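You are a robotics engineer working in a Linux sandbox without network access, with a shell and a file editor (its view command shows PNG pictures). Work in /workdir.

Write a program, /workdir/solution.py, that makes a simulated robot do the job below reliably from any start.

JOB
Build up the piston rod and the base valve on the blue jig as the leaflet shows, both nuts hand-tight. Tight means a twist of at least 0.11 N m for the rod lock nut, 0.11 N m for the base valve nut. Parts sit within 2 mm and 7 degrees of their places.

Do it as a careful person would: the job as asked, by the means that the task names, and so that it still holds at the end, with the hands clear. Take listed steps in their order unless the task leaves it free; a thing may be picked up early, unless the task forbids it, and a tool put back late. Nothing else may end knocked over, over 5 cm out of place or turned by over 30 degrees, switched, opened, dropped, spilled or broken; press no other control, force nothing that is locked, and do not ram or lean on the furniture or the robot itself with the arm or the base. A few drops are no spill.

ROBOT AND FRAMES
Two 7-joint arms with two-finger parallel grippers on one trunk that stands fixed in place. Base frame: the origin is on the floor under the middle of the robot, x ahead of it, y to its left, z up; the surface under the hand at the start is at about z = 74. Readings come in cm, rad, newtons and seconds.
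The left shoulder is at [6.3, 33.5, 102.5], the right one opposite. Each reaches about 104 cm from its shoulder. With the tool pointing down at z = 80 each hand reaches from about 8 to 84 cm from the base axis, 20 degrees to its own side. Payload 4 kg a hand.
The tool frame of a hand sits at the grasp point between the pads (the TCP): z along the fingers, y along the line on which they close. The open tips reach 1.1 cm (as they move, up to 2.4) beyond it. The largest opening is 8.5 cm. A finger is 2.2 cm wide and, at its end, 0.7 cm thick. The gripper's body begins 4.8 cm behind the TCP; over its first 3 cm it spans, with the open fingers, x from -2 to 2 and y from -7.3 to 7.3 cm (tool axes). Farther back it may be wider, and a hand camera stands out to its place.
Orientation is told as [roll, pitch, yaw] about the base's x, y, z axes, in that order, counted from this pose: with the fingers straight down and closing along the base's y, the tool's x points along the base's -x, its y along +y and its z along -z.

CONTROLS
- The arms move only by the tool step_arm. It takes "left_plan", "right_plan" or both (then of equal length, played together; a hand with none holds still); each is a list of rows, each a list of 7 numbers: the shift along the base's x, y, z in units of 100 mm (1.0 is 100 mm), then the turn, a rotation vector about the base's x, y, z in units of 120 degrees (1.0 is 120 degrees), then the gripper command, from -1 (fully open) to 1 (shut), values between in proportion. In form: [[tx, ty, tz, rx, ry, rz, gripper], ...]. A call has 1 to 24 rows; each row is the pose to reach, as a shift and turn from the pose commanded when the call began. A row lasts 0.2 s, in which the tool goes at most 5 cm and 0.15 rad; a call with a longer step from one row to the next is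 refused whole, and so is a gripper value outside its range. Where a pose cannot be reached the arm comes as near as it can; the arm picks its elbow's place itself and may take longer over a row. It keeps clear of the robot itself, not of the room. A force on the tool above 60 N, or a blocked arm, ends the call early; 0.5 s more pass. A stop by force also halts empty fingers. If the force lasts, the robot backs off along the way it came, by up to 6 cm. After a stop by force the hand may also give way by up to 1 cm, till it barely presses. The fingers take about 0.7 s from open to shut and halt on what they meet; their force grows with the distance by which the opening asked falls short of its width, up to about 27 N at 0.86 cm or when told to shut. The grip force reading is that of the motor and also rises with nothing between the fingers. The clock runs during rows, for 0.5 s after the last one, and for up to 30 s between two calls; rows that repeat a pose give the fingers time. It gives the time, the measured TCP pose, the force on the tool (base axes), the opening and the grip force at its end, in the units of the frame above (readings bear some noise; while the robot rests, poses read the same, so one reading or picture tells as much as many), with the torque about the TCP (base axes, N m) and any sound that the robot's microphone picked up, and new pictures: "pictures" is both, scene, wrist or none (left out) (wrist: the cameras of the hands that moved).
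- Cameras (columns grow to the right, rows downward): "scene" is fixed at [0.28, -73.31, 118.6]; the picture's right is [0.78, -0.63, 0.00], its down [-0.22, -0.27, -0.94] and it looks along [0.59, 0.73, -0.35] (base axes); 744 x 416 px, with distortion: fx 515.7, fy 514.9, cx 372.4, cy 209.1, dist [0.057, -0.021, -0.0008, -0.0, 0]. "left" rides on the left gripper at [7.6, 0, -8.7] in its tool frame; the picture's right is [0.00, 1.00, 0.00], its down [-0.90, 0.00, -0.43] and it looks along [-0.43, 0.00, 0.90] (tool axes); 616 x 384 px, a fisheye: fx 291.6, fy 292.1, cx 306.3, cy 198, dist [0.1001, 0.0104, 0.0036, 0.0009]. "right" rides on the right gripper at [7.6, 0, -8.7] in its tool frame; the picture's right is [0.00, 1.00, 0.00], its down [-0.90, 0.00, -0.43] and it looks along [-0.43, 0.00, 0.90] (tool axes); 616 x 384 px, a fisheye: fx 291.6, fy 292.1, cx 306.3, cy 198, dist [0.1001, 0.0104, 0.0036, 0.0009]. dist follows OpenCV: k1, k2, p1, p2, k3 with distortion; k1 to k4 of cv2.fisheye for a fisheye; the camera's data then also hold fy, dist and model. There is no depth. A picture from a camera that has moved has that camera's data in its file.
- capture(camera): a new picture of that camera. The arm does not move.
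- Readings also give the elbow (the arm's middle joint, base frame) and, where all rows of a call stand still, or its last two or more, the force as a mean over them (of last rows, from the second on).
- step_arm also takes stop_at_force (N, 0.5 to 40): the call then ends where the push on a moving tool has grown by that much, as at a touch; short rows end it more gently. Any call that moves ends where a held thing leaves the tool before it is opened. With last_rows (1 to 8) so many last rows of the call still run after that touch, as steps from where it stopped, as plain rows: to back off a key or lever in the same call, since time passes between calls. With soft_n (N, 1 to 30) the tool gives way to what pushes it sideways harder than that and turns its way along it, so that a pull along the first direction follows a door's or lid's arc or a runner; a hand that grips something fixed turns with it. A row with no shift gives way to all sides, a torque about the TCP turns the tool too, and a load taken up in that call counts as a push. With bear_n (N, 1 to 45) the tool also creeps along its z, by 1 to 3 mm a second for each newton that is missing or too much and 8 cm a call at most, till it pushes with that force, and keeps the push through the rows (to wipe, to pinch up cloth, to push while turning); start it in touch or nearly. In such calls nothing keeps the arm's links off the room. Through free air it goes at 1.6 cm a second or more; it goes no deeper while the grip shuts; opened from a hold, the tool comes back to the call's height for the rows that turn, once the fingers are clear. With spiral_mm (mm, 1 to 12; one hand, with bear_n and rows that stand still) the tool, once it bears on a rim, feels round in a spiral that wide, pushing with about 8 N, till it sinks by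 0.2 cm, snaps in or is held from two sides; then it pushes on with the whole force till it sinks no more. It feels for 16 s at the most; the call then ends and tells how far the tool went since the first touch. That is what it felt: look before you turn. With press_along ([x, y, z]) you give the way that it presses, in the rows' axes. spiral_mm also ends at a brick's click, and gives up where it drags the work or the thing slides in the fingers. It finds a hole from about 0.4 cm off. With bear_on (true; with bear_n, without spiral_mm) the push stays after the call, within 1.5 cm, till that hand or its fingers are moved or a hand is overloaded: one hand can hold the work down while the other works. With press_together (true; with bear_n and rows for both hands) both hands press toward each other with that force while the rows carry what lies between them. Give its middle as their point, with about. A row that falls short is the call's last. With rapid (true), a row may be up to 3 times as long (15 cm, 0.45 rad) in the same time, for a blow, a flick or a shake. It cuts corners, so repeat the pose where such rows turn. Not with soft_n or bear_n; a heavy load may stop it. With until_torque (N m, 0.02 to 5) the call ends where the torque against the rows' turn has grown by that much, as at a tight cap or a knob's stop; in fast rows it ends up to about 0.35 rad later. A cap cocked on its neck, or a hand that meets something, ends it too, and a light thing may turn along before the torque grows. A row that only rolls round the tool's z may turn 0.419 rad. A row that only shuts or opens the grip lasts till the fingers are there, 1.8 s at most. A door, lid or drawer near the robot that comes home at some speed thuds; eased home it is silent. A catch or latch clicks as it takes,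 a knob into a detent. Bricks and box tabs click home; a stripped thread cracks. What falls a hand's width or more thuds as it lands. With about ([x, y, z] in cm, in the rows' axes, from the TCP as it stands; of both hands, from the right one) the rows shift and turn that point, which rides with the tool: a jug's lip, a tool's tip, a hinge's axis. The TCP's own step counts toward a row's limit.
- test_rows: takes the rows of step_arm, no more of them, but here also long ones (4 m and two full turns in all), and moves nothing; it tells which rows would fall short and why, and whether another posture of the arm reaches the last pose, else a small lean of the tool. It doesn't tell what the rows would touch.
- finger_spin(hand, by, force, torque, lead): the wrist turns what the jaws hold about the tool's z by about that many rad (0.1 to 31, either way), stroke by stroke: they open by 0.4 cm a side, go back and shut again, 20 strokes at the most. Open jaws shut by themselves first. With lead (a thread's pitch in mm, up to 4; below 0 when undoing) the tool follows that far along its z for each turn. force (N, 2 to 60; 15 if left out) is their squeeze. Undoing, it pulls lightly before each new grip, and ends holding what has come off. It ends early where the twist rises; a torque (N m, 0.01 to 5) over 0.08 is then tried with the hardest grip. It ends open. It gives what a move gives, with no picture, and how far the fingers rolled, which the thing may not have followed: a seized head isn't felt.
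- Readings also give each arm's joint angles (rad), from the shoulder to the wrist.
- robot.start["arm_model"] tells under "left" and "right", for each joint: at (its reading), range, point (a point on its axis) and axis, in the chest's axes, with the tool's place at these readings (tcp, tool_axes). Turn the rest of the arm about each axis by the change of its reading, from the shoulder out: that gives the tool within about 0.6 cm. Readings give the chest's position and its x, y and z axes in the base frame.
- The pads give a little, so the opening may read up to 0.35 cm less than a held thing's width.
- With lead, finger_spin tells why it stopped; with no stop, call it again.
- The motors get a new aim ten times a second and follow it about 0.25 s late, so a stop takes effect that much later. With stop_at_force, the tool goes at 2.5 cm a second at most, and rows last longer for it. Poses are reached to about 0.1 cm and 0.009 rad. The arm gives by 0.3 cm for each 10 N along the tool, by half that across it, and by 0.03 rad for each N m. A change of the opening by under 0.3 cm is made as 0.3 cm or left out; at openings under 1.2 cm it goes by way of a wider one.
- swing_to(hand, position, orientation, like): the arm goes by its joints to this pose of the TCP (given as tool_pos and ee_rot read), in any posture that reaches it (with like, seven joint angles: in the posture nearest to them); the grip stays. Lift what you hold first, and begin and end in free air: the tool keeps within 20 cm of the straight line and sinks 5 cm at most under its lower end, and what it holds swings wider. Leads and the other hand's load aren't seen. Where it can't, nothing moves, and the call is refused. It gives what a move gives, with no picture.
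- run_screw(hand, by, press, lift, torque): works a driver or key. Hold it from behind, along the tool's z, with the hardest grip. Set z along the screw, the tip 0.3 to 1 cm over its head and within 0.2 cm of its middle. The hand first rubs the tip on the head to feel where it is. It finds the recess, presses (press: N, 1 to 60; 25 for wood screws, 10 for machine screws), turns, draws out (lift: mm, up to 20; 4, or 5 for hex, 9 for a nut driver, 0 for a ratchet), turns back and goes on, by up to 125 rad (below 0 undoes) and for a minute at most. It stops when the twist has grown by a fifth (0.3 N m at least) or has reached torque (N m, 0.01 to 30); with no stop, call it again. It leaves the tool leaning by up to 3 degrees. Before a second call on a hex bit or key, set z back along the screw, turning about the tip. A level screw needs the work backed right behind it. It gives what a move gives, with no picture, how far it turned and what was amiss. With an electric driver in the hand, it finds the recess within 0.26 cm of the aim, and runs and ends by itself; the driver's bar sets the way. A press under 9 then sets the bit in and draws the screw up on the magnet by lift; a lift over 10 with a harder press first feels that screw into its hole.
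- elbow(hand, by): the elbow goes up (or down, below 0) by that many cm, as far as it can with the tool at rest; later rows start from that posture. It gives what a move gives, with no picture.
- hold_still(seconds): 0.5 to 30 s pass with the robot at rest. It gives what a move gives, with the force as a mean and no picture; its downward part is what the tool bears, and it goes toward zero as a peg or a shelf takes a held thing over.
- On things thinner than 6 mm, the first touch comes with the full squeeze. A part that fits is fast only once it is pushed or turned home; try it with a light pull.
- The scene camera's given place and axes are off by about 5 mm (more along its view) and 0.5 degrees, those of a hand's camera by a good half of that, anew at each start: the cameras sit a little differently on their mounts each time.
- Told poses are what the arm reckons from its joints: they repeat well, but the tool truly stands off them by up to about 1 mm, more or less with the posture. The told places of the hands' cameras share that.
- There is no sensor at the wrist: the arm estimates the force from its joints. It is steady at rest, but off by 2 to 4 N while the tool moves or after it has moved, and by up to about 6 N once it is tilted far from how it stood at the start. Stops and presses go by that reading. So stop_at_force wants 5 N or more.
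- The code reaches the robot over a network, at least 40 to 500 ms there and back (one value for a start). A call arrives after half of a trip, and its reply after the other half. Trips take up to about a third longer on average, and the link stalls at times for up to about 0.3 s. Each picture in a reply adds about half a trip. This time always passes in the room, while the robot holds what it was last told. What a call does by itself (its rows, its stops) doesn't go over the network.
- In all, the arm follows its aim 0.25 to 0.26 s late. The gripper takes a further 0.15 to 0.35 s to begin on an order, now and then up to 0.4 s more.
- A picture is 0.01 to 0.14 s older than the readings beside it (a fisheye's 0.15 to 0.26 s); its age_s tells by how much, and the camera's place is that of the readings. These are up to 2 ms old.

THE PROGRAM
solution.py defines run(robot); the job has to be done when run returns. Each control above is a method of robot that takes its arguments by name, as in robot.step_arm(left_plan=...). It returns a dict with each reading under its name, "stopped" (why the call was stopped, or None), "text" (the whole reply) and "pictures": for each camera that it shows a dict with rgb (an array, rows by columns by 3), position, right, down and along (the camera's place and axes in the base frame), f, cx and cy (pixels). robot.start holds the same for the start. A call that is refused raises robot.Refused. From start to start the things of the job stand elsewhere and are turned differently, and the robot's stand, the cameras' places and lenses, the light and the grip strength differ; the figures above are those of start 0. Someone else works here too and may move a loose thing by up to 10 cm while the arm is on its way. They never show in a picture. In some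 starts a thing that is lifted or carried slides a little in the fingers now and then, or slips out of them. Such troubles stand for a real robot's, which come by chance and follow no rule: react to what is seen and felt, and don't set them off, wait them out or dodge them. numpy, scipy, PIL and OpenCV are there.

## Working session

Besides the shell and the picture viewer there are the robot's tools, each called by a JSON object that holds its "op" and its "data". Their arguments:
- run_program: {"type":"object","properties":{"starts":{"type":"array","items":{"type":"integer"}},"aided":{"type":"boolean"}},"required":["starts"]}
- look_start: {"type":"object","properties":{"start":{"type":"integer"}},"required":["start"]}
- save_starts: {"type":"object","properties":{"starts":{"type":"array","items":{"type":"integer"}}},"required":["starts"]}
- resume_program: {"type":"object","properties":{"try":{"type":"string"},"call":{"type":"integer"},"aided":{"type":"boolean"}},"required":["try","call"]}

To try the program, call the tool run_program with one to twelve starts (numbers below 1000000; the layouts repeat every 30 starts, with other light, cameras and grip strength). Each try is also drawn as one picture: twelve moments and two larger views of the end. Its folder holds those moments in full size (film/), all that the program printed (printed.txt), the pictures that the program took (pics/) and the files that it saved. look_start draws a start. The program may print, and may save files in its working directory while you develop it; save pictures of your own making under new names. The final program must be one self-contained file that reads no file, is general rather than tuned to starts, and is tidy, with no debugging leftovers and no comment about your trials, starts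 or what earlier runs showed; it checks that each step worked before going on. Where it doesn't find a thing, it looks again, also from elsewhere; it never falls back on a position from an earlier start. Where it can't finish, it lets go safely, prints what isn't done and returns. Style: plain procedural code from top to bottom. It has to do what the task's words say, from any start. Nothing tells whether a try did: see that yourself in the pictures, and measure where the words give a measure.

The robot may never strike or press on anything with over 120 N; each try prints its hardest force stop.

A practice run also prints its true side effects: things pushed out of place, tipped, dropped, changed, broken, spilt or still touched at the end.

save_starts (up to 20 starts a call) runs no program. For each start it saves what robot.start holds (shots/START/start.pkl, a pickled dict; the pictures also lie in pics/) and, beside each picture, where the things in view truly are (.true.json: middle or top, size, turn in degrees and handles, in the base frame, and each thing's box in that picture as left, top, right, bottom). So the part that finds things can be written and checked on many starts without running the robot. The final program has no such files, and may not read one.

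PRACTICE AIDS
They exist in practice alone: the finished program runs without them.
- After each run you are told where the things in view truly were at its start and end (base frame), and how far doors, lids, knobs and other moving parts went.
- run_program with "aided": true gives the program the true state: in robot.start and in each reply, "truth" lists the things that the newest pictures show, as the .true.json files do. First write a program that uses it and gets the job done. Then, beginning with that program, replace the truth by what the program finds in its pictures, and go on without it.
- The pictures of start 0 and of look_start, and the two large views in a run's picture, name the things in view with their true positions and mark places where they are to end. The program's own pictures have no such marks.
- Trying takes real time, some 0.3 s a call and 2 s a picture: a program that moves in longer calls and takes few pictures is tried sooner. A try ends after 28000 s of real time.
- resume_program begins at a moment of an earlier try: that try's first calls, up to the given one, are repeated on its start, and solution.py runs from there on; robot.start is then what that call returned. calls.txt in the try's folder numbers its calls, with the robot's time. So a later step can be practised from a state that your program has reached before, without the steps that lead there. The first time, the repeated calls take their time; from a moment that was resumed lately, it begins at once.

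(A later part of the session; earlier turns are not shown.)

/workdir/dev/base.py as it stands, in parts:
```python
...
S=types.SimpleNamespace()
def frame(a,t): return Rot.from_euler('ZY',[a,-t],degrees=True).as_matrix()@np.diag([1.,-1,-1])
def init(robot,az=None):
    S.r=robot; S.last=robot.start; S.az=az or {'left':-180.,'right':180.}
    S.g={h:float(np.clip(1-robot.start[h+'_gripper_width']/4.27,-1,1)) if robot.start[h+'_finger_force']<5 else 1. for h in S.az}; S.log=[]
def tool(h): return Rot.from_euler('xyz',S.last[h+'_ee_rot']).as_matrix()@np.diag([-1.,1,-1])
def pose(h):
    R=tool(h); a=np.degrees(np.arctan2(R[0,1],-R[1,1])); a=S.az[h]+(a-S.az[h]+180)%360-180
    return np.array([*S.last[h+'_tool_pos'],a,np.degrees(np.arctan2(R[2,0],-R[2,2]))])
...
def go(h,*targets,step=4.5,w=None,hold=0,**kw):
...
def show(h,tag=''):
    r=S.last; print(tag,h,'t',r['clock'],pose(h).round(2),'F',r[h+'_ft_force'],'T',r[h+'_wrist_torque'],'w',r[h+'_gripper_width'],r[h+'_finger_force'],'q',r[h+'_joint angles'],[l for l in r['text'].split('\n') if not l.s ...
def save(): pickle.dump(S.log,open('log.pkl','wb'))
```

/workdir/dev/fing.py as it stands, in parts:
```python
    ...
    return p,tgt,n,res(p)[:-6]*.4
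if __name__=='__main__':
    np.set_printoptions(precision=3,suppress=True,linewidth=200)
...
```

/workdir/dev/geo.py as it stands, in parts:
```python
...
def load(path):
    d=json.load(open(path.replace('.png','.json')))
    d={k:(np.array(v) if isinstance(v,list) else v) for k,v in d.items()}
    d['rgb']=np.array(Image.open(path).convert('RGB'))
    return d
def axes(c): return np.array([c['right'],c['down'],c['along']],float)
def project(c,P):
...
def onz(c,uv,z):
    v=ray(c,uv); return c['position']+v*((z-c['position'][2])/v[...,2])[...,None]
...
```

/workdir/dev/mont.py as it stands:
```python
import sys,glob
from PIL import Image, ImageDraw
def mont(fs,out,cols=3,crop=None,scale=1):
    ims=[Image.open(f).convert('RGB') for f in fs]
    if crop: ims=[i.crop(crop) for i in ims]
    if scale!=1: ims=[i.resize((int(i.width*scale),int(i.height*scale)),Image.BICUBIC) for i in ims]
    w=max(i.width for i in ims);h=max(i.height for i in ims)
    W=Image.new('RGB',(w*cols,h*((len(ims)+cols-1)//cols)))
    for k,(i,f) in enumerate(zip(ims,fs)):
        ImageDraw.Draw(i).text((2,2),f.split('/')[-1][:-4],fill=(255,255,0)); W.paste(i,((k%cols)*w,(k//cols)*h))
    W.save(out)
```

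```bash
cd /workdir; cut -c1-700 runs/006_start0/printed.txt; ls runs/006_start0 runs/006_start0/pics | tr '\n' ' '
```

```text
 left t 5.8 [  60.02    5.02  100.99 -179.94    0.  ] F [2.6, 2.3, -2.0] T [-0.34, 0.2, -0.07] w 8.52 0.0 q [0.48, 0.773, 0.01, 0.817, -0.007, 1.55, 2.669] ["left joints allow a turn about the tool's z of: [0.524, -6.109]"]
 left t 9.7 [ 60.     4.89 101.01 -90.1    0.  ] F [2.3, 2.5, -0.9] T [-0.31, 0.31, 0.07] w 8.52 0.0 q [0.597, 0.782, 0.318, 0.82, -0.222, 1.569, 1.208] ["left joints allow a turn about the tool's z of: [2.094, -4.538]"]
 left t 13.8 [ 6.0040e+01  5.0300e+00  1.0097e+02  9.0000e-02 -1.1000e-01] F [-0.1, 0.5, 0.8] T [-0.04, -0.07, 0.12] w 8.52 0.0 q [0.702, 0.808, 0.618, 0.833, -0.433, 1.6, -0.262] ["left joints allow a turn about the tool's z of: [3.665, -2.967]"]
 left t 17.6 [ 60.     5.05 101.02  89.99  -0.11] F [0.2, 1.0, -1.3] T [-0.08, 0.05, -0.04] w 8.52 0.0 q [0.789, 0.859, 0.901, 0.838, -0.641, 1.662, -1.735] ["left joints allow a turn about the tool's z of: [5.236, -1.396]"]
 left t 21.9 [5.9480e+01 7.5900e+00 1.0069e+02 2.0000e-02 4.0110e+01] F [3.0, 0.4, -0.4] T [-0.01, 0.11, -0.08] w 8.52 0.1 q [1.253, 0.478, 0.876, 1.785, -0.035, 0.414, -0.525] ["left joints allow a turn about the tool's z of: [4.363, -3.491]"]
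 left t 24.8 [ 59.7    8.   100.86 -44.97  39.99] F [2.3, 1.5, 2.1] T [-0.11, 0.33, -0.32] w 8.52 0.1 q [-0.056, 0.401, -0.44, 1.78, -0.374, 0.389, 0.787] ["left joints allow a turn about the tool's z of: [3.665, -4.363]"]
 left t 27.7 [ 60.16   8.11 100.67 -90.21  40.11] F [2.2, 2.9, -0.6] T [-0.55, 0.29, -0.23] w 8.52 0.0 q [-0.283, 0.757, -0.726, 1.295, -0.234, 1.052, 1.431] ["left joints allow a turn about the tool's z of: [2.443, -4.887]"]
 left t 29.9 [  60.37    8.14  100.82 -119.89   39.94] F [2.3, 1.8, -0.1] T [-0.3, 0.33, -0.04] w 8.52 0.1 q [-0.101, 1.016, -0.752, 0.737, -0.07, 1.648, 1.7] ["left joints allow a turn about the tool's z of: [1.571, -5.061]"]
 left t 32.5 [ 59.97   8.16  98.23 -75.1   39.99] F [2.2, 2.2, -2.2] T [-0.57, 0.13, -0.16] w 8.52 0.0 q [-0.304, 0.668, -0.696, 1.536, -0.305, 0.744, 1.297] ["left joints allow a turn about the tool's z of: [2.793, -4.887]"]
 left t 34.2 [ 59.91   8.07  98.22 -75.16  39.99] F [1.7, 2.6, -2.4] T [-0.62, 0.07, -0.1] w 8.52 0.0 q [-0.302, 0.668, -0.696, 1.538, -0.305, 0.744, 1.297] ["left joints allow a turn about the tool's z of: [2.793, -4.887]"]
 left t 35.8 [ 60.01  10.19  98.26 -74.55  39.99] F [3.8, 0.2, -0.8] T [-0.09, 0.41, -0.32] w 8.52 0.0 q [-0.353, 0.661, -0.707, 1.553, -0.309, 0.749, 1.328] ["left joints allow a turn about the tool's z of: [2.793, -4.887]"]
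 left t 37.4 [ 59.93  13.08  98.24 -75.09  40.28] F [3.5, 0.6, -1.4] T [-0.16, 0.31, -0.36] w 8.52 0.2 q [-0.426, 0.67, -0.724, 1.552, -0.312, 0.792, 1.382] ["left joints allow a turn about the tool's z of: [2.793, -4.887]"]
{'stopped': None, 'text': 'left hand would fall short: row 3 (row 3: joint 4 at its end (1 is at the shoulder); short by 2.2 cm and 0.0 rad; no clear posture reaches the last pose from here; it does with the tool turned by [-0.087, -0.524, 0.0] rad about the base axes)', 'left hand would fall short': 'row 3 (row 3: joint 4 at its end (1 is at the shoulder); short by 2.2 cm and 0.0 rad; no clear posture reaches the last pose from here; it does with the tool turned by [-0.087, -0.524, 0.0] rad about the base axes)', 'pictures': {}}
 right t 46.3 [ 60.01   4.94 101.01 179.77  -0.29] F [-0.7, -0.3, 0.4] T [0.11, -0.26, -0.11] w 8.52 0.2 q [0.494, 1.054, -0.827, 0.363, 0.728, 1.822, 2.372] ["right joints allow a turn about the tool's z of: [5.585, -0.698]"]
 right t 50.2 [ 60.     5.09 100.96  90.1   -0.11] F [-1.5, -0.2, 0.4] T [0.18, -0.44, 0.01] w 8.52 0.1 q [0.515, 1.052, -0.709, 0.335, 0.625, 1.826, 0.836] ["right joints allow a turn about the tool's z of: [4.014, -2.269]"]
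 right t 54.2 [ 60.03   4.98 101.05   0.26   0.  ] F [-0.7, -1.2, 0.2] T [0.41, -0.26, -0.11] w 8.52 0.0 q [0.531, 1.028, -0.524, 0.351, 0.456, 1.803, -0.703] ["right joints allow a turn about the tool's z of: [2.443, -3.84]"]
 right t 58.2 [ 59.99   4.95 100.98 -90.1    0.11] F [-0.4, -0.4, 0.2] T [0.1, -0.18, -0.07] w 8.52 0.0 q [0.548, 1.019, -0.407, 0.353, 0.354, 1.796, -2.26] ["right joints allow a turn about the tool's z of: [0.873, -5.411]"]
 right t 64.0 [ 5.9530e+01  7.6200e+00  1.0076e+02 -2.0000e-02  4.0110e+01] F [-0.7, 0.6, -0.3] T [0.05, -0.22, -0.12] w 8.52 0.0 q [0.298, 0.984, -1.328, 1.351, 1.646, 1.503, -1.606] ["right joints allow a turn about the tool's z of: [1.396, -4.538]"]
 right t 66.8 [ 59.68   7.16 100.74  44.75  39.82] F [-1.1, 0.9, -0.4] T [0.06, -0.36, -0.28] w 8.52 0.1 q [-0.101, 1.091, -1.613, 1.548, 1.567, 1.096, -0.792] ["right joints allow a turn about the tool's z of: [2.269, -3.84]"]
 right t 69.7 [ 60.08   7.07 100.76  89.89  40.39] F [-0.9, 1.7, -0.9] T [-0.05, -0.24, -0.16] w 8.52 0.1 q [-0.106, 1.351, -1.885, 1.14, 1.175, 1.312, 0.464] ["right joints allow a turn about the tool's z of: [4.538, -2.618]"]
 right t 72.1 [ 60.43   7.11 100.72 119.94  39.82] F [-0.4, 0.9, 0.2] T [-0.02, -0.25, -0.12] w 8.52 0.0 q [0.185, 1.33, -1.895, 0.424, 1.058, 1.78, 1.274] ["right joints allow a turn about the tool's z of: [4.363, -1.745]"]
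 right t 74.8 [59.96  7.11 98.24 75.39 39.88] F [-0.8, 1.9, -0.1] T [-0.12, -0.25, -0.2] w 8.52 0.0 q [-0.185, 1.211, -1.614, 1.37, 1.145, 0.99, 0.124] ["right joints allow a turn about the tool's z of: [4.538, -2.967]"]
 right t 76.4 [59.97  7.09 98.32 74.88 39.88] F [-1.9, 1.2, -0.8] T [0.12, -0.42, -0.22] w 8.52 0.0 q [-0.187, 1.206, -1.611, 1.374, 1.147, 0.984, 0.11] ["right joints allow a turn about the tool's z of: [4.538, -2.967]"]
 right t 78.1 [59.95  5.02 98.23 74.9  40.28] F [-1.1, 1.7, 0.2] T [-0.24, -0.32, -0.18] w 8.52 0.0 q [-0.241, 1.208, -1.621, 1.415, 1.138, 0.972, 0.127] ["right joints allow a turn about the tool's z of: [4.538, -2.967]"]
 right t 79.7 [59.94  2.05 98.24 75.28 39.88] F [-1.1, 1.8, -1.1] T [-0.05, -0.36, -0.1] w 8.52 0.1 q [-0.305, 1.216, -1.649, 1.445, 1.121, 0.998, 0.164] ["right joints allow a turn about the tool's z of: [4.538, -2.967]"]
{'stopped': None, 'text': 'right hand would fall short: row 3 (row 3: joint 4 at its end (1 is at the shoulder); short by 2.5 cm and 0.0 rad; no clear posture reaches the last pose from here; it does with the tool turned by [0.087, -0.524, 0.0] rad about the base axes)', 'right hand would fall short': 'row 3 (row 3: joint 4 at its end (1 is at the shoulder); short by 2.5 cm and 0.0 rad; no clear posture reaches the last pose from here; it does with the tool turned by [0.087, -0.524, 0.0] rad about the base axes)', 'pictures': {}}
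runs/006_start0: calls.txt film film.png log.pkl pics printed.txt solution.py  runs/006_start0/pics: 000_left.json 000_left.png 000_right.json 000_right.png 000_scene.json 000_scene.png 002_left.json 002_left.png 004_left.json 004_left.png 005_left.json 005_left.png 007_left.json 007_left.png 008_left.json 008_left.png 010_left.json 010_left.png 011_left.json 011_left.png 013_left.json 013_left.png 014_left.json 014_left.png 015_left.json 015_left.png 017_left.json 017_left.png 018_left.json 018_left.png 023_right.json 023_right.png 025_right.json 025_right.png 026_right.json 026_right.png 028_right.json 028_right.png 029_right.json 029_right.png 031_right.json 031_right.png 032_right.json 032_right.png 034_right.json 034_right.png 035_right.json 035_right.png 037_right.json 037_right.png 038_right.json 038_right.png 039_right.json 039_right.png 
```

```bash
cd /workdir/dev; python3 -c "
from mont import *
from geo import *
from scipy.spatial.transform import Rotation as Rot
np.set_printoptions(precision=3,suppress=True,linewidth=200)
for r in pickle.load(open('../runs/006_start0/log.pkl','rb')):
  for h,c in r['pictures'].items():
    R=Rot.from_euler('xyz',r[h+'_ee_rot']).as_matrix()@np.diag([-1,1,-1.])
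    print(h,((c['position']-r[h+'_tool_pos'])@R).round(2),(c['along']@R).round(4),(c['right']@R).round(4))
" | awk 'NR%3==0'
python3 -c "
from mont import *
fs=['../runs/006_start0/pics/%s.png'%k for k in ('010_left','014_left','017_left','018_left','031_right','035_right','038_right','039_right')]
mont(fs,'/tmp/a.png',cols=4,crop=(226,160,386,320),scale=3)
"
```

```text
left [ 7.58 -0.12 -8.66] [-0.428  0.001  0.904] [ 0.001  1.    -0.001]
left [ 7.54 -0.05 -8.69] [-0.43  -0.001  0.903] [-0.     1.     0.001]
left [ 7.54  0.01 -8.7 ] [-0.43  -0.001  0.903] [-0.001  1.     0.001]
left [ 7.52  0.   -8.72] [-0.43  -0.001  0.903] [-0.001  1.     0.   ]
right [ 7.63  0.03 -8.7 ] [-0.429  0.001  0.903] [ 0.001  1.    -0.001]
right [ 7.68  0.04 -8.69] [-0.43   0.001  0.903] [ 0.     1.    -0.001]
right [ 7.61  0.03 -8.75] [-0.429  0.001  0.903] [-0.     1.    -0.001]
right [ 7.62  0.02 -8.73] [-0.43   0.002  0.903] [ 0.     1.    -0.002]
```

View /tmp/a.png

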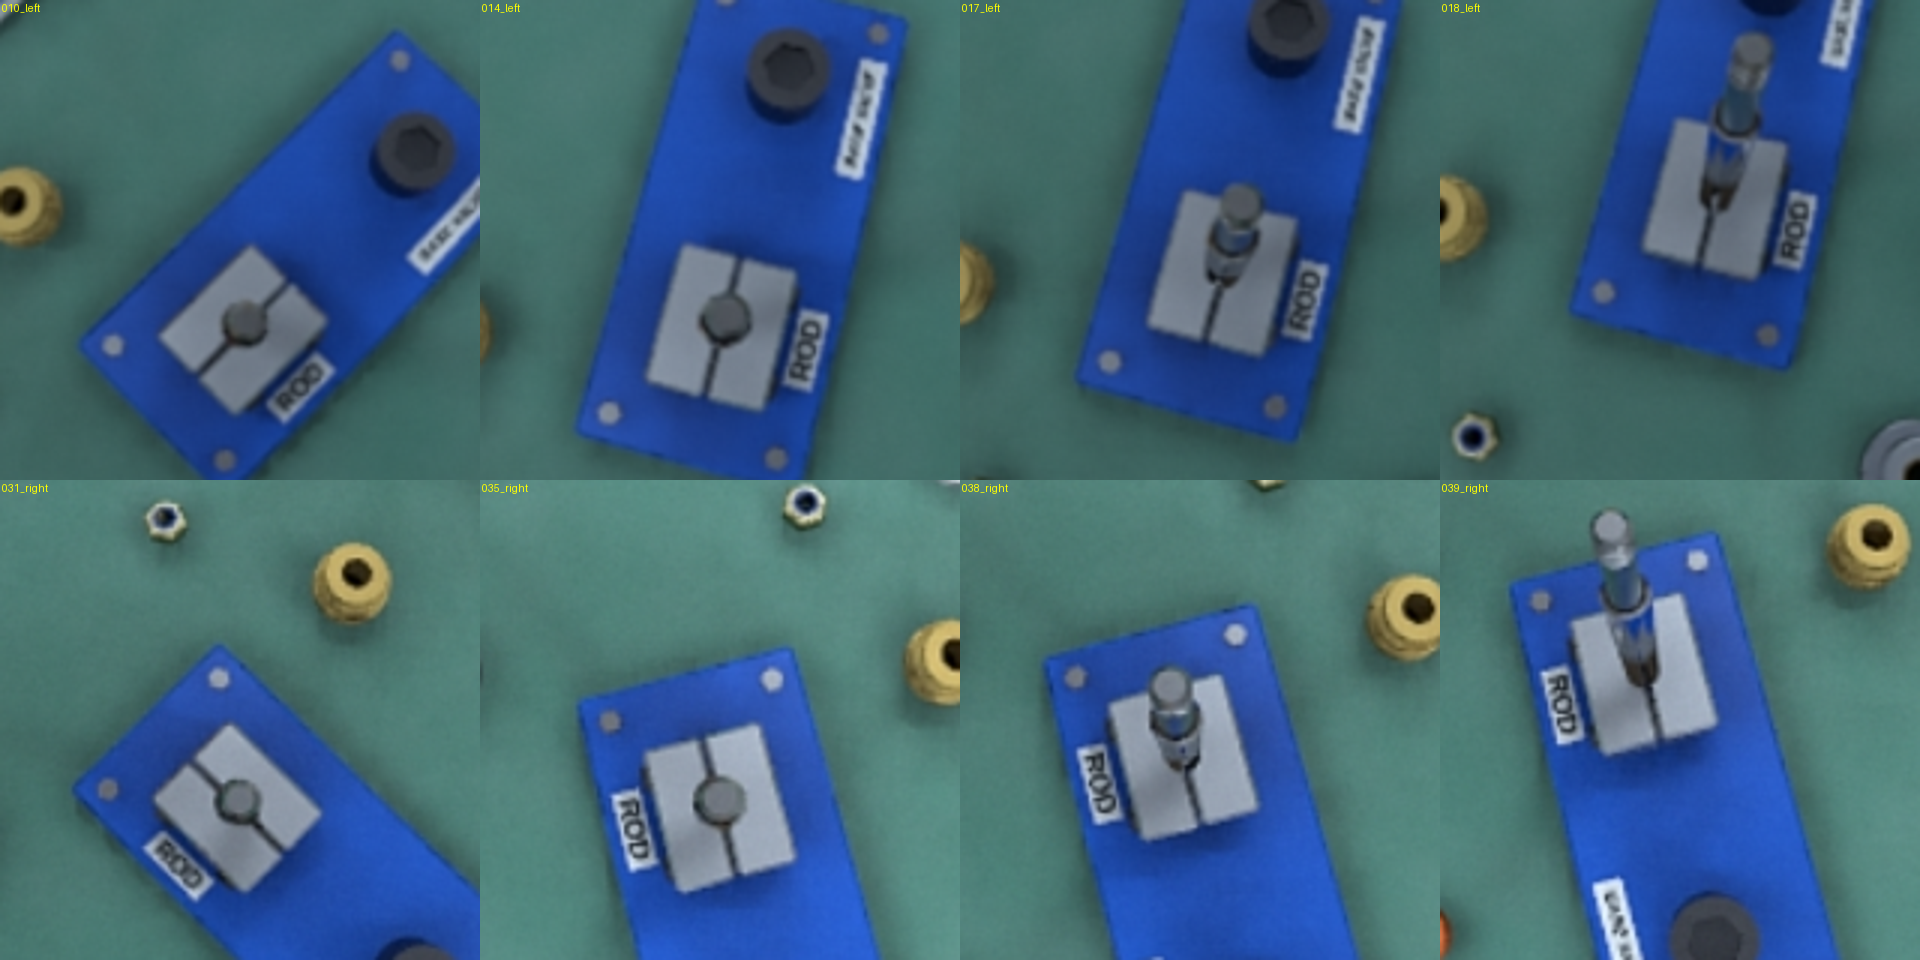

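```bash
cd /workdir/dev; cat > ba.py <<'EOF'
from geo import *
import glob
from scipy.spatial.transform import Rotation as Rot
from scipy.optimize import least_squares
from scipy import ndimage as ndi
np.set_printoptions(precision=3,suppress=True,linewidth=200)
A0=np.array([[0,1,0],[-.9026,0,-.4305],[-.4305,0,.9026]]); C0=np.array([7.6,0,-8.7])
def patch(c,P,half,res):
    g=np.arange(-half,half+res/2,res); X,Y=np.meshgrid(g,g,indexing='ij')
    uv=project(c,np.stack([X+P[0],Y+P[1],0*X+P[2]],-1)).astype(np.float32)
    return cv2.remap(c['rgb'],uv[...,0],uv[...,1],cv2.INTER_CUBIC).astype(float),X,Y
def screw(c,P):
    P=np.array(P,float)
    for it in range(4):
        im,X,Y=patch(c,P,.9,.04); r=np.hypot(X,Y)
        b=im[...,2]-im[...,0]; ring=np.median(b[(r>.62)&(r<.8)]); core=np.percentile(b[r<.6],10)
        w=np.clip(((ring-b)/(ring-core)-.25)*2,0,1)*(r<(.8 if it==0 else .68))
        P[:2]+=[(w*X).sum()/w.sum(),(w*Y).sum()/w.sum()]
    area=w.sum()*.0016
    ok=ring>40 and ring-core>.55*ring and .35<area<.95 and np.percentile(b[(r>.66)&(r<.76)],5)>.6*ring
    return (project(c,P) if ok else None),area
def runpics(run):
    L=pickle.load(open(run+'/log.pkl','rb')); out=[]
    for h in ('left','right'):
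        fs=[load(f) for f in sorted(glob.glob(f'{run}/pics/*_{h}.png'))]
        for r in L:
            if h in r['pictures']:
                c=min(fs,key=lambda f:np.abs(f['position']-r['pictures'][h]['position']).sum()+np.abs(f['along']-r['pictures'][h]['along']).sum()+abs(f['age_s']-r['pictures'][h]['age_s']))
                c=dict(c,hand=h,tcp=np.array(r[h+'_tool_pos']),R=Rot.from_euler('xyz',r[h+'_ee_rot']).as_matrix()@np.diag([-1,1,-1.]),w=r[h+'_gripper_width'],clock=r['clock']); out.append(c)
    return out
def fix(c,p,mode):
    if mode=='cam': R=axes(c).T@A0; t=c['position']-R@C0
    elif mode=='mix': R=axes(c).T@A0; t=c['tcp']
    else: R,t=c['R'],c['tcp']
    A=A0@Rot.from_rotvec(p[3:6]).as_matrix().T@R.T
    return dict(c,position=t+R@(C0+p[:3]),right=A[0],down=A[1],along=A[2])
if __name__=='__main__':
    cs=runpics('../runs/006_start0')
    for c in cs[::2]: print(c['hand'],c['position']-c['tcp']-axes(c).T@A0@C0, Rot.from_matrix(axes(c).T@A0@c['R'].T).as_rotvec()*1000)
    c=cs[8]; 
    F0=np.array([onz(c,(226+(u-480)/3,160+v/3),75.3) for u,v in [(609,413),(776,458),(879,34),(726,-3)]]); print(F0)
    for h in ('left','right'):
        obs=[(c,k,screw(c,F0[k])[0]) for c in cs if c['hand']==h for k in range(4)]; obs=[o for o in obs if o[2] is not None]
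        for mode in ('cam','mix','tcp'):
            def res(v):
                F=np.c_[v[6:14].reshape(4,2),[v[14]]*4]
                return np.r_[np.concatenate([project(fix(c,v,mode),F[k])-uv for c,k,uv in obs]),v[:3]/.3*.3,v[3:6]/.006*.3]
            r=least_squares(res,np.r_[np.zeros(6),F0[:,:2].ravel(),75.3],x_scale='jac',loss='soft_l1',f_scale=.5)
            print(h,mode,len(obs),'rms',r.fun[:-6].std().round(3),r.x[:3],np.degrees(r.x[3:6]),r.x[6:])
EOF
python3 ba.py
```

```text
left [-0.047  0.094 -0.039] [-0.017 -1.432 -0.431]
left [ 0.003  0.104 -0.063] [-0.727 -2.357  0.948]
left [ 0.014  0.094 -0.   ] [-0.214 -1.031 -0.331]
left [-0.035  0.032 -0.001] [-0.469 -0.269 -0.98 ]
left [-0.007  0.035 -0.04 ] [-0.555 -1.346  0.022]
left [-0.018  0.031 -0.02 ] [-0.678 -0.315 -1.227]
right [-0.025 -0.04   0.029] [ 1.138 -1.359  0.692]
right [ 0.04  -0.044 -0.008] [-1.25  -1.083  0.798]
right [ 0.078 -0.023  0.05 ] [-0.27  -0.524  0.123]
right [0.029 0.015 0.028] [ 0.515 -1.383 -0.32 ]
right [ 0.031 -0.016  0.04 ] [ 1.301 -1.09  -1.082]
right [ 0.048 -0.008  0.038] [ 1.237 -1.392 -0.504]
[[63.365 11.895 75.3  ]
 [56.739 11.882 75.3  ]
 [56.719 -5.741 75.3  ]
 [63.36  -5.659 75.3  ]]
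left cam 46 rms 0.204 [-0.062 -0.042 -0.056] [-0.219  0.021  0.047] [63.331 11.891 56.772 11.907 56.737 -5.657 63.305 -5.665 75.43 ]
left mix 46 rms 0.183 [-0.071 -0.036  0.042] [-0.201  0.036  0.03 ] [63.35  11.776 56.807 11.789 56.777 -5.734 63.33  -5.739 75.469]
left tcp 46 rms 0.17 [-0.052 -0.056  0.059] [-0.241  0.019  0.006] [63.323 11.772 56.78  11.784 56.754 -5.737 63.306 -5.738 75.467]
right cam 39 rms 0.181 [-0.141 -0.063 -0.093] [-0.245 -0.052 -0.108] [63.374 11.821 56.78  11.816 56.79  -5.846 63.395 -5.84  75.329]
right mix 39 rms 0.225 [-0.164 -0.035 -0.015] [-0.214 -0.024 -0.099] [63.337 11.826 56.773 11.821 56.785 -5.759 63.357 -5.752 75.391]
right tcp 39 rms 0.188 [-0.156 -0.089  0.018] [-0.327 -0.046 -0.115] [63.318 11.822 56.759 11.821 56.755 -5.747 63.327 -5.743 75.385]/workdir/dev/ba.py:17: RuntimeWarning: divide by zero encountered in divide
  w=np.clip(((ring-b)/(ring-core)-.25)*2,0,1)*(r<(.8 if it==0 else .68))
/workdir/dev/ba.py:17: RuntimeWarning: invalid value encountered in divide
  w=np.clip(((ring-b)/(ring-core)-.25)*2,0,1)*(r<(.8 if it==0 else .68))
```

```bash
cd /workdir/dev
cat > t2.py <<'EOF'
from ba import *
MO={'left':np.r_[-0.062,-0.042,-0.056,np.radians([-0.219,0.021,0.047])],'right':np.r_[-0.141,-0.063,-0.093,np.radians([-0.245,-0.052,-0.108])]}
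def L(run,n): return fix(load(f'../runs/{run}_start0/pics/{n}.png'),MO[n[4:]],'cam')
def tile(c,P,half=1.5,lab=''):
    im,_,_=patch(c,P,half,2*half/299); im=np.ascontiguousarray(np.clip(im[::-1,::-1]*1.4,0,255).astype(np.uint8))[:300,:300]
    im=np.ascontiguousarray(im)
    for k in np.arange(-half,half,.1):
        j=int((k+half)/(2*half)*299); n=8 if abs(round(k*10))%5==0 else 3; im[150-n:150,j]=(255,255,0); im[j,150-n:150]=(255,255,0)
    cv2.putText(im,lab,(3,14),0,.45,(255,255,255)); return im
def side(c,p,z0,w=1.5):
    n=c['position']-[p[0],p[1],0]; n[2]=0; n/=np.linalg.norm(n); t=np.array([-n[1],n[0],0])
    res=2*w/299; Z,T=np.meshgrid(z0+np.arange(600)[::-1]*res,np.arange(300)*res-w,indexing='ij')
    P=np.array([p[0],p[1],0])+T[...,None]*t; P[...,2]=Z
    uv=project(c,P).astype(np.float32); im=np.clip(cv2.remap(c['rgb'],uv[...,0],uv[...,1],cv2.INTER_CUBIC)*1.4,0,255).astype(np.uint8)
    for z in np.arange(np.ceil(z0),z0+4*w,.5):
        j=599-int((z-z0)/res); im[j,:20]=255; im[j,145:155]=255; cv2.putText(im,str(z),(22,j+4),0,.4,(255,255,0))
    return im
if __name__=='__main__':
    a=L('005','034_right'); b=L('005','031_right')
    tip=tri([a,b],[(156+302/2,147/2),(156+300/2,457/2)]); print('bolt tip',tip)
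    a2=L('005','037_right'); b2=L('004','038_right')
    nest=tri([a2,b2],[(156+383/2,158/2),(935-616,984-768)]); print('nest',nest)
    a3=L('005','041_right'); b3=L('004','019_right'); 
    nut=tri([a3,b3],[(156+280/2,(721-520)/2),(97,597-384)]); print('nut',nut)
    a4=L('004','067_left'); b4=L('004','063_left')
    ln=tri([a4,b4],[(289,841-768),(1533-1232,623-384)]); print('lock',ln)
    a5=L('004','052_left'); b5=L('004','044_left')
    cs=tri([a5,b5],[(1376-1232,74),(314,226)]); print('cone',cs)
    T=[tile(a,[*tip[:2],74.7],lab='bolt'),tile(a2,nest,2,'nest'),tile(a3,nut,lab='nut'),tile(a4,ln,lab='lock'),tile(a5,cs,lab='cone'),tile(L('005','042_right'),[65.6,-28.8,76.4],lab='stop'),
       tile(L('005','043_right'),[65.3,-23.2,76.1],lab='small'),tile(L('005','043_right'),[70.8,-22.9,76.1],lab='large'),tile(a,[55.2,-15.2,75],lab='sleeve'),tile(L('004','008_right'),[45.9,-27.7,75.5],2,'piston'),tile(L('004','008_right'),[43.4,-32.6,75.1],2,'body'),tile(L('004','067_left'),[74.1,19.4,74.8],lab='collar'),
       tile(L('004','067_left'),[70.5,10.7,76.6],2,'foam'),tile(L('004','059_left'),[56.3,27.4,75],2.5,'cap'),tile(L('004','059_left'),[47.4,29.1,74.9],2,'seal'),tile(L('004','052_left'),[49.7,15.7,76],2.5,'bush'),tile(L('004','048_left'),[48.7,0,75],lab='bumper'),tile(L('004','023_right'),[73.3,-8.8,76.6],lab='spring')]
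    Image.fromarray(np.vstack([np.hstack(T[i:i+6]) for i in (0,6,12)])).save('/tmp/a.png')
    Image.fromarray(np.hstack([side(b,tip,73.3),side(L('004','015_right'),nest,73.3),side(b3,nut,73.3),side(b4,ln,73.3),side(L('004','048_left'),cs,73.3),side(L('004','015_right'),[64.9,-17.6],73.3)])).save('/tmp/b.png')
EOF
python3 t2.py
```

```text
bolt tip [ 50.827 -17.064  78.091]
nest [60.034 -2.437 78.039]
nut [ 64.833 -38.473  63.613]
lock [66.736 18.789 75.084]
cone [42.109  8.484 74.88 ]
```

View /tmp/a.png

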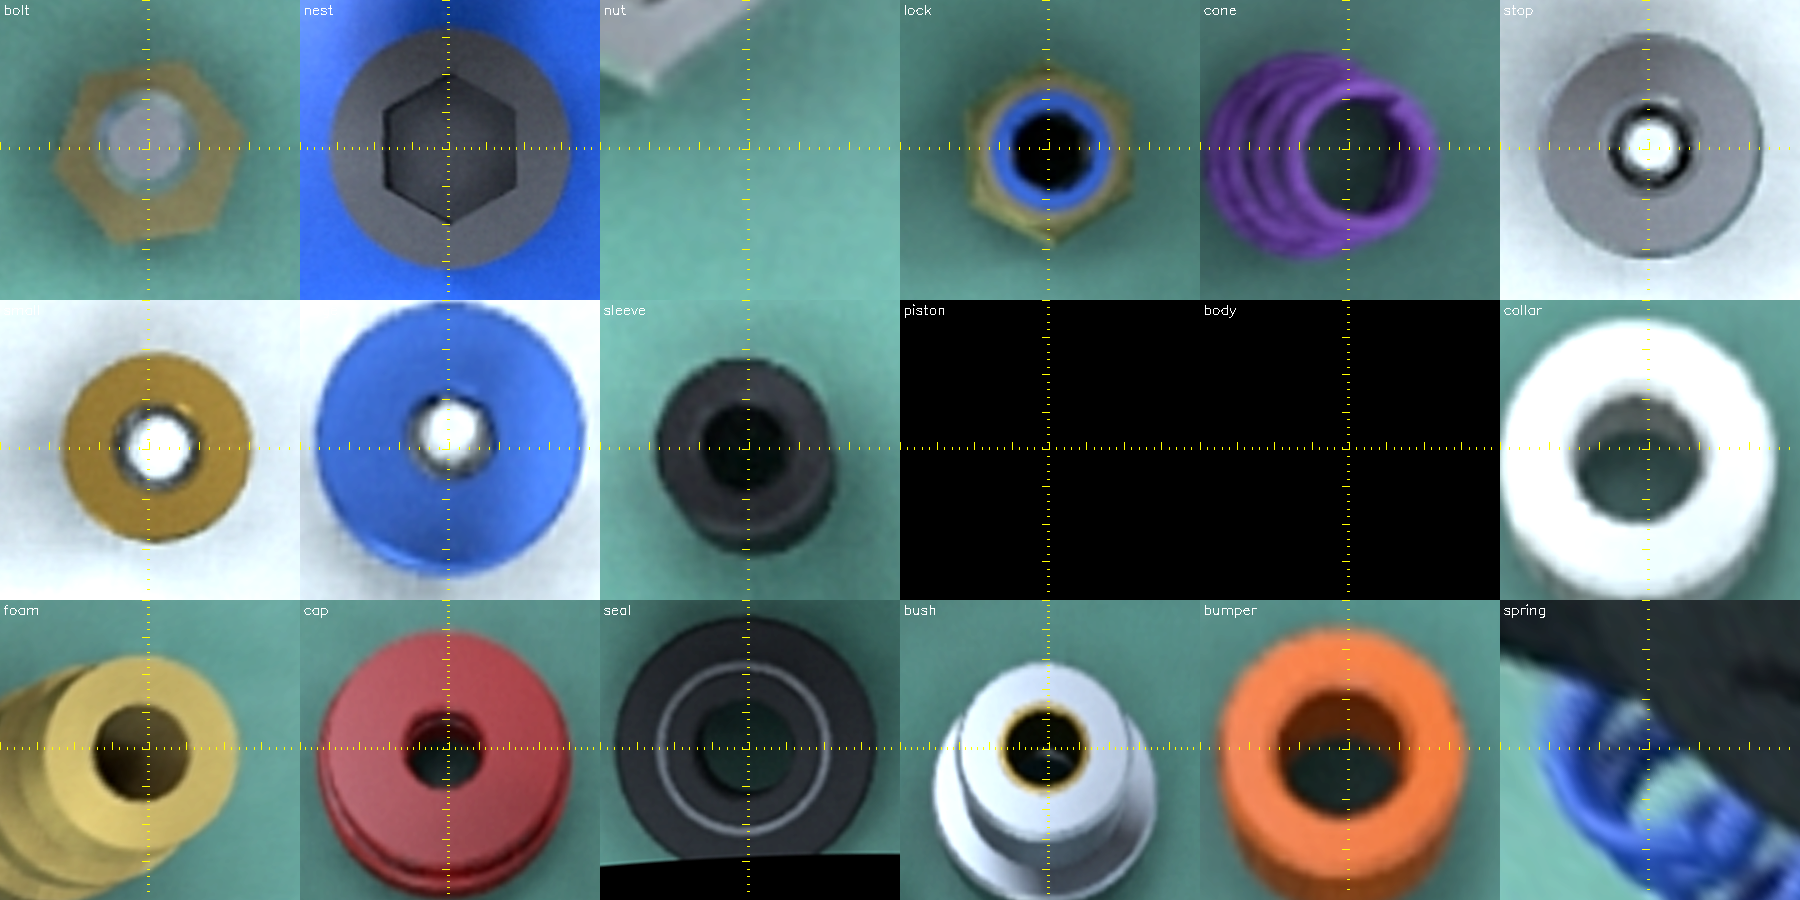

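View /tmp/b.png

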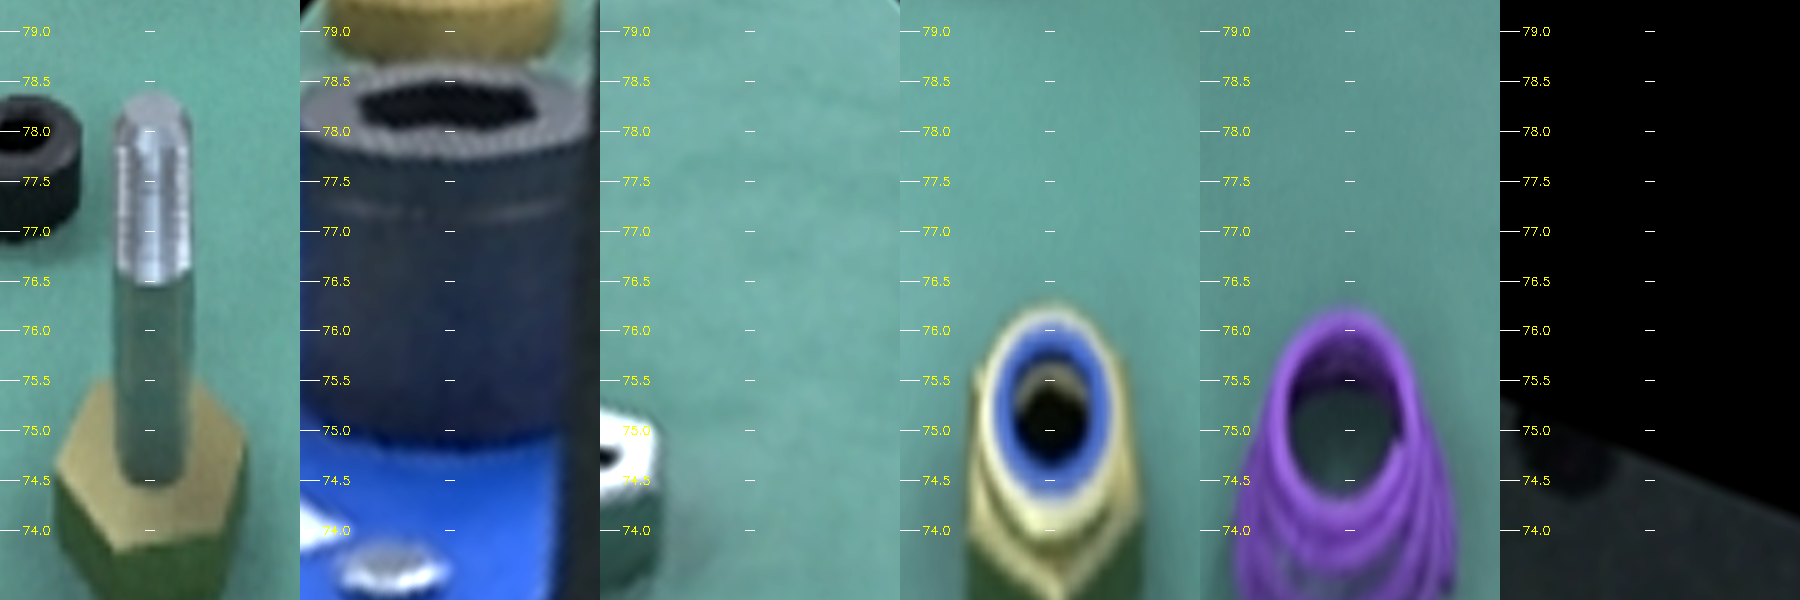

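```bash
cd /workdir
cat dev/base.py > solution.py; cat >> solution.py <<'EOF'
def tipz(w): return 1.1-4.4+np.sqrt(5.749**2-(w/2-0.57)**2)
def at(p,a,t,w): return np.r_[np.array(p,float)-frame(a,t)@[-1.1,0,tipz(w)],a,t]
def settle(h,q):
    for k in range(3):
        if np.abs(pose(h)[:3]-q[:3]).max()<.035: break
        go(h,q)
    print(' settled',k,(pose(h)-q).round(2))
def pick(h,xy,z,w,a):
    q=at([*xy,z],a,38,w); cur=pose(h)
    go(h,[*cur[:2],max(cur[2],100),*cur[3:]],[*q[:2],100,a,38],q+[0,0,4,0,0],w=w+1.6,hold=1,pictures='wrist')
    go(h,q+[0,0,.5,0,0],step=1.5); go(h,q,step=.2); settle(h,q)
    go(h,q,w=w-1,hold=1); show(h,'grip')
    go(h,q+[0,0,2,0,0],step=.5,hold=2,pictures='wrist'); show(h,'lifted')
    go(h,[*q[:2],102,a,38])
def put(h,xy,tip,zrel,lift,w,a):
    q=at([*xy,tip+lift+.4],a,38,w)
    go(h,[*q[:2],102,a,38],q,step=3); settle(h,q)
    go(h,q,hold=1,pictures='wrist'); show(h,'over')
    go(h,q-[0,0,1.4,0,0],step=.1,stop_at_force=7); show(h,'entered')
    if S.last['stopped']: return
    q=at([*xy,zrel+lift],a,38,w)
    go(h,q,step=.5,stop_at_force=8,pictures='both'); show(h,'down')
    q=pose(h)
    go(h,q,w=w+1.2,hold=2); show(h,'open')
    go(h,q-np.r_[5*np.cos(np.radians(a)),5*np.sin(np.radians(a)),-1,0,0],step=1.5,pictures='wrist')
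    print([(t['name'],t['centre'],t['tilt']) for t in S.last['truth'] if np.hypot(t['centre'][0]-xy[0],t['centre'][1]-xy[1])<2])
def run(robot):
    np.set_printoptions(suppress=True,linewidth=200)
    init(robot); rod=(60.04,7.52)
    go('right',[32,-42,106,45,0])
    for name,xy,lift,w,a,zrel in [('foam',(70.5,10.7),.15,3.4,-60,82.4),('cap',(56.3,27.4),.15,4.4,-40,82.4),('seal',(47.4,29.1),.15,3.6,-60,82.4),('bush',(49.7,15.7),.8,2.8,-60,82.9),('bumper',(48.7,0),.15,2.5,-60,84.9),('collar',(74.1,19.4),.15,2.8,-40,86)]:
        print('==',name)
        pick('left',xy,74+lift,w,a); put('left',rod,94.5,zrel,lift,w,-60)
    save()
EOF
```

```text
(no output)
```

{"op": "run_program", "data": {"starts": [0], "aided": true}}

```text
start 0: the program ran to its end; ended at 214 s after 103 calls; force stops 0; side effects: none; picture: runs/007_start0/film.png
truly, at the start (base frame, cm): foam buffer middle [70.5, 10.7, 75.3], turned 53.0 degrees; striker cap middle [56.3, 27.4, 74.5], turned 1.0 degrees; rod seal middle [47.4, 29.1, 74.4], turned 149.0 degrees; guide bush middle [49.7, 15.7, 75.0], turned -166.0 degrees; rebound bumper middle [48.7, 0.0, 74.5], turned 120.0 degrees; top-out spring middle [73.3, -8.8, 75.3], turned -150.0 degrees; spring collar middle [74.1, 19.4, 74.4], turned 91.0 degrees; stop plate middle [65.6, -28.8, 76.1], turned -86.0 degrees; small valve disc middle [64.9, -17.6, 76.0], turned -86.0 degrees; large valve disc middle [70.5, -17.3, 76.0], turned -86.0 degrees; banded piston middle [51.7, -25.6, 74.7], turned -132.0 degrees; large valve disc middle [70.8, -22.9, 76.0], turned -86.0 degrees; small valve disc middle [65.3, -23.2, 76.0], turned -86.0 degrees; spacer sleeve middle [55.2, -15.2, 74.5], turned 101.0 degrees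; valve body middle [43.4, -32.6, 74.5], turned -36.0 degrees; large valve disc middle [71.2, -28.4, 76.0], turned -86.0 degrees
truly, at the end (base frame, cm): foam buffer middle [60.0, 7.5, 79.5], turned 48.0 degrees; striker cap middle [60.0, 7.5, 81.3], turned -15.0 degrees; rod seal middle [60.0, 7.6, 82.2], turned 148.0 degrees; guide bush middle [60.0, 7.5, 83.7], turned -164.0 degrees; rebound bumper middle [60.0, 7.5, 85.2], turned 120.0 degrees; top-out spring middle [73.3, -8.8, 75.3], turned -150.0 degrees; spring collar middle [60.0, 7.5, 86.1], turned 73.0 degrees; stop plate middle [65.6, -28.8, 76.1], turned -86.0 degrees; small valve disc middle [64.9, -17.6, 76.0], turned -86.0 degrees; large valve disc middle [70.5, -17.3, 76.0], turned -86.0 degrees; banded piston middle [51.7, -25.6, 74.7], turned -132.0 degrees; large valve disc middle [70.8, -22.9, 76.0], turned -86.0 degrees; small valve disc middle [65.3, -23.2, 76.0], turned -86.0 degrees; spacer sleeve middle [55.2, -15.2, 74.5], turned 101.0 degrees; valve body middle [43.4, -32.6, 74.5], turned -36.0 degrees; large valve disc middle [71.2, -28.4, 76.0], turned -86.0 degrees
.2] w 2.48 24.2 q [0.298, 0.489, 0.161, 1.735, -0.974, 0.702, 1.58] ["left joints allow a turn about the tool's z of: [3.142, -4.712]"]
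down left t 175.0 [ 59.7    8.06  87.63 -59.97  37.7 ] F [3.1, 5.3, -1.4] T [-0.61, 0.24, -0.41] w 2.48 23.6 q [0.202, 0.637, 0.023, 1.812, -1.176, 0.543, 1.857] ["left joints allow a turn about the tool's z of: [3.316, -5.061]"]
open left t 177.6 [ 59.67   8.04  87.59 -60.05  37.82] F [1.6, 3.3, 0.4] T [-0.36, 0.16, -0.23] w 3.72 0.0 q [0.199, 0.635, 0.014, 1.819, -1.192, 0.531, 1.878] ["left joints allow a turn about the tool's z of: [3.316, -5.061]"]
[('foam buffer', [60.0, 7.5, 79.5], 0), ('striker cap', [60.0, 7.5, 81.3], 0), ('rod seal', [60.0, 7.6, 82.2], 0), ('guide bush', [60.0, 7.5, 83.7], 0), ('rebound bumper', [60.0, 7.5, 85.2], 0)]
== collar
 settled 1 [ 0.    0.    0.   -0.36  0.39]
grip left t 188.8 [ 73.68  19.81  76.78 -39.84  37.93] F [0.9, 1.8, -1.1] T [-0.26, -0.05, -0.1] w 2.71 22.4 q [-0.012, 0.963, -0.049, 1.548, -1.326, 0.372, 1.901] ["left joints allow a turn about the tool's z of: [3.316, -4.887]"]
lifted left t 190.8 [ 73.66  19.83  78.7  -39.84  37.93] F [3.4, 0.9, -0.1] T [-0.05, 0.32, -0.3] w 2.71 22.9 q [0.009, 0.925, -0.014, 1.55, -1.276, 0.403, 1.826] ["left joints allow a turn about the tool's z of: [3.316, -4.887]"]
 settled 2 [-0.01  0.05  0.01  0.03 -0.07]
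over left t 202.0 [ 59.77   8.04  97.53 -60.09  38.39] F [2.3, 2.8, -0.8] T [-0.42, 0.16, -0.35] w 2.71 22.3 q [0.271, 0.473, 0.124, 1.716, -0.929, 0.712, 1.531] ["left joints allow a turn about the tool's z of: [3.142, -4.712]"]
entered left t 205.8 [ 59.78   7.99  96.24 -60.08  37.87] F [0.8, 2.7, 0.2] T [-0.27, 0.11, -0.09] w 2.71 22.0 q [0.265, 0.494, 0.113, 1.723, -0.941, 0.693, 1.55] ["left joints allow a turn about the tool's z of: [3.142, -4.712]"]
down left t 209.9 [ 59.71   8.03  88.74 -60.08  37.87] F [1.2, 2.8, 0.1] T [-0.46, 0.03, -0.12] w 2.71 22.6 q [0.197, 0.616, 0.014, 1.806, -1.141, 0.548, 1.82] ["left joints allow a turn about the tool's z of: [3.316, -4.887]"]
open left t 212.1 [ 59.7    8.02  88.74 -60.08  37.87] F [1.1, 3.1, 0.1] T [-0.46, 0.04, -0.12] w 3.96 0.1 q [0.197, 0.616, 0.014, 1.808, -1.143, 0.546, 1.82] ["left joints allow a turn about the tool's z of: [3.316, -4.887]"]
[('foam buffer', [60.0, 7.5, 79.5], 0), ('striker cap', [60.0, 7.5, 81.3], 0), ('rod seal', [60.0, 7.6, 82.2], 0), ('guide bush', [60.0, 7.5, 83.7], 0), ('rebound bumper', [60.0, 7.5, 85.2], 0), ('spring collar', [60.0, 7.5, 86.1], 0)]
```

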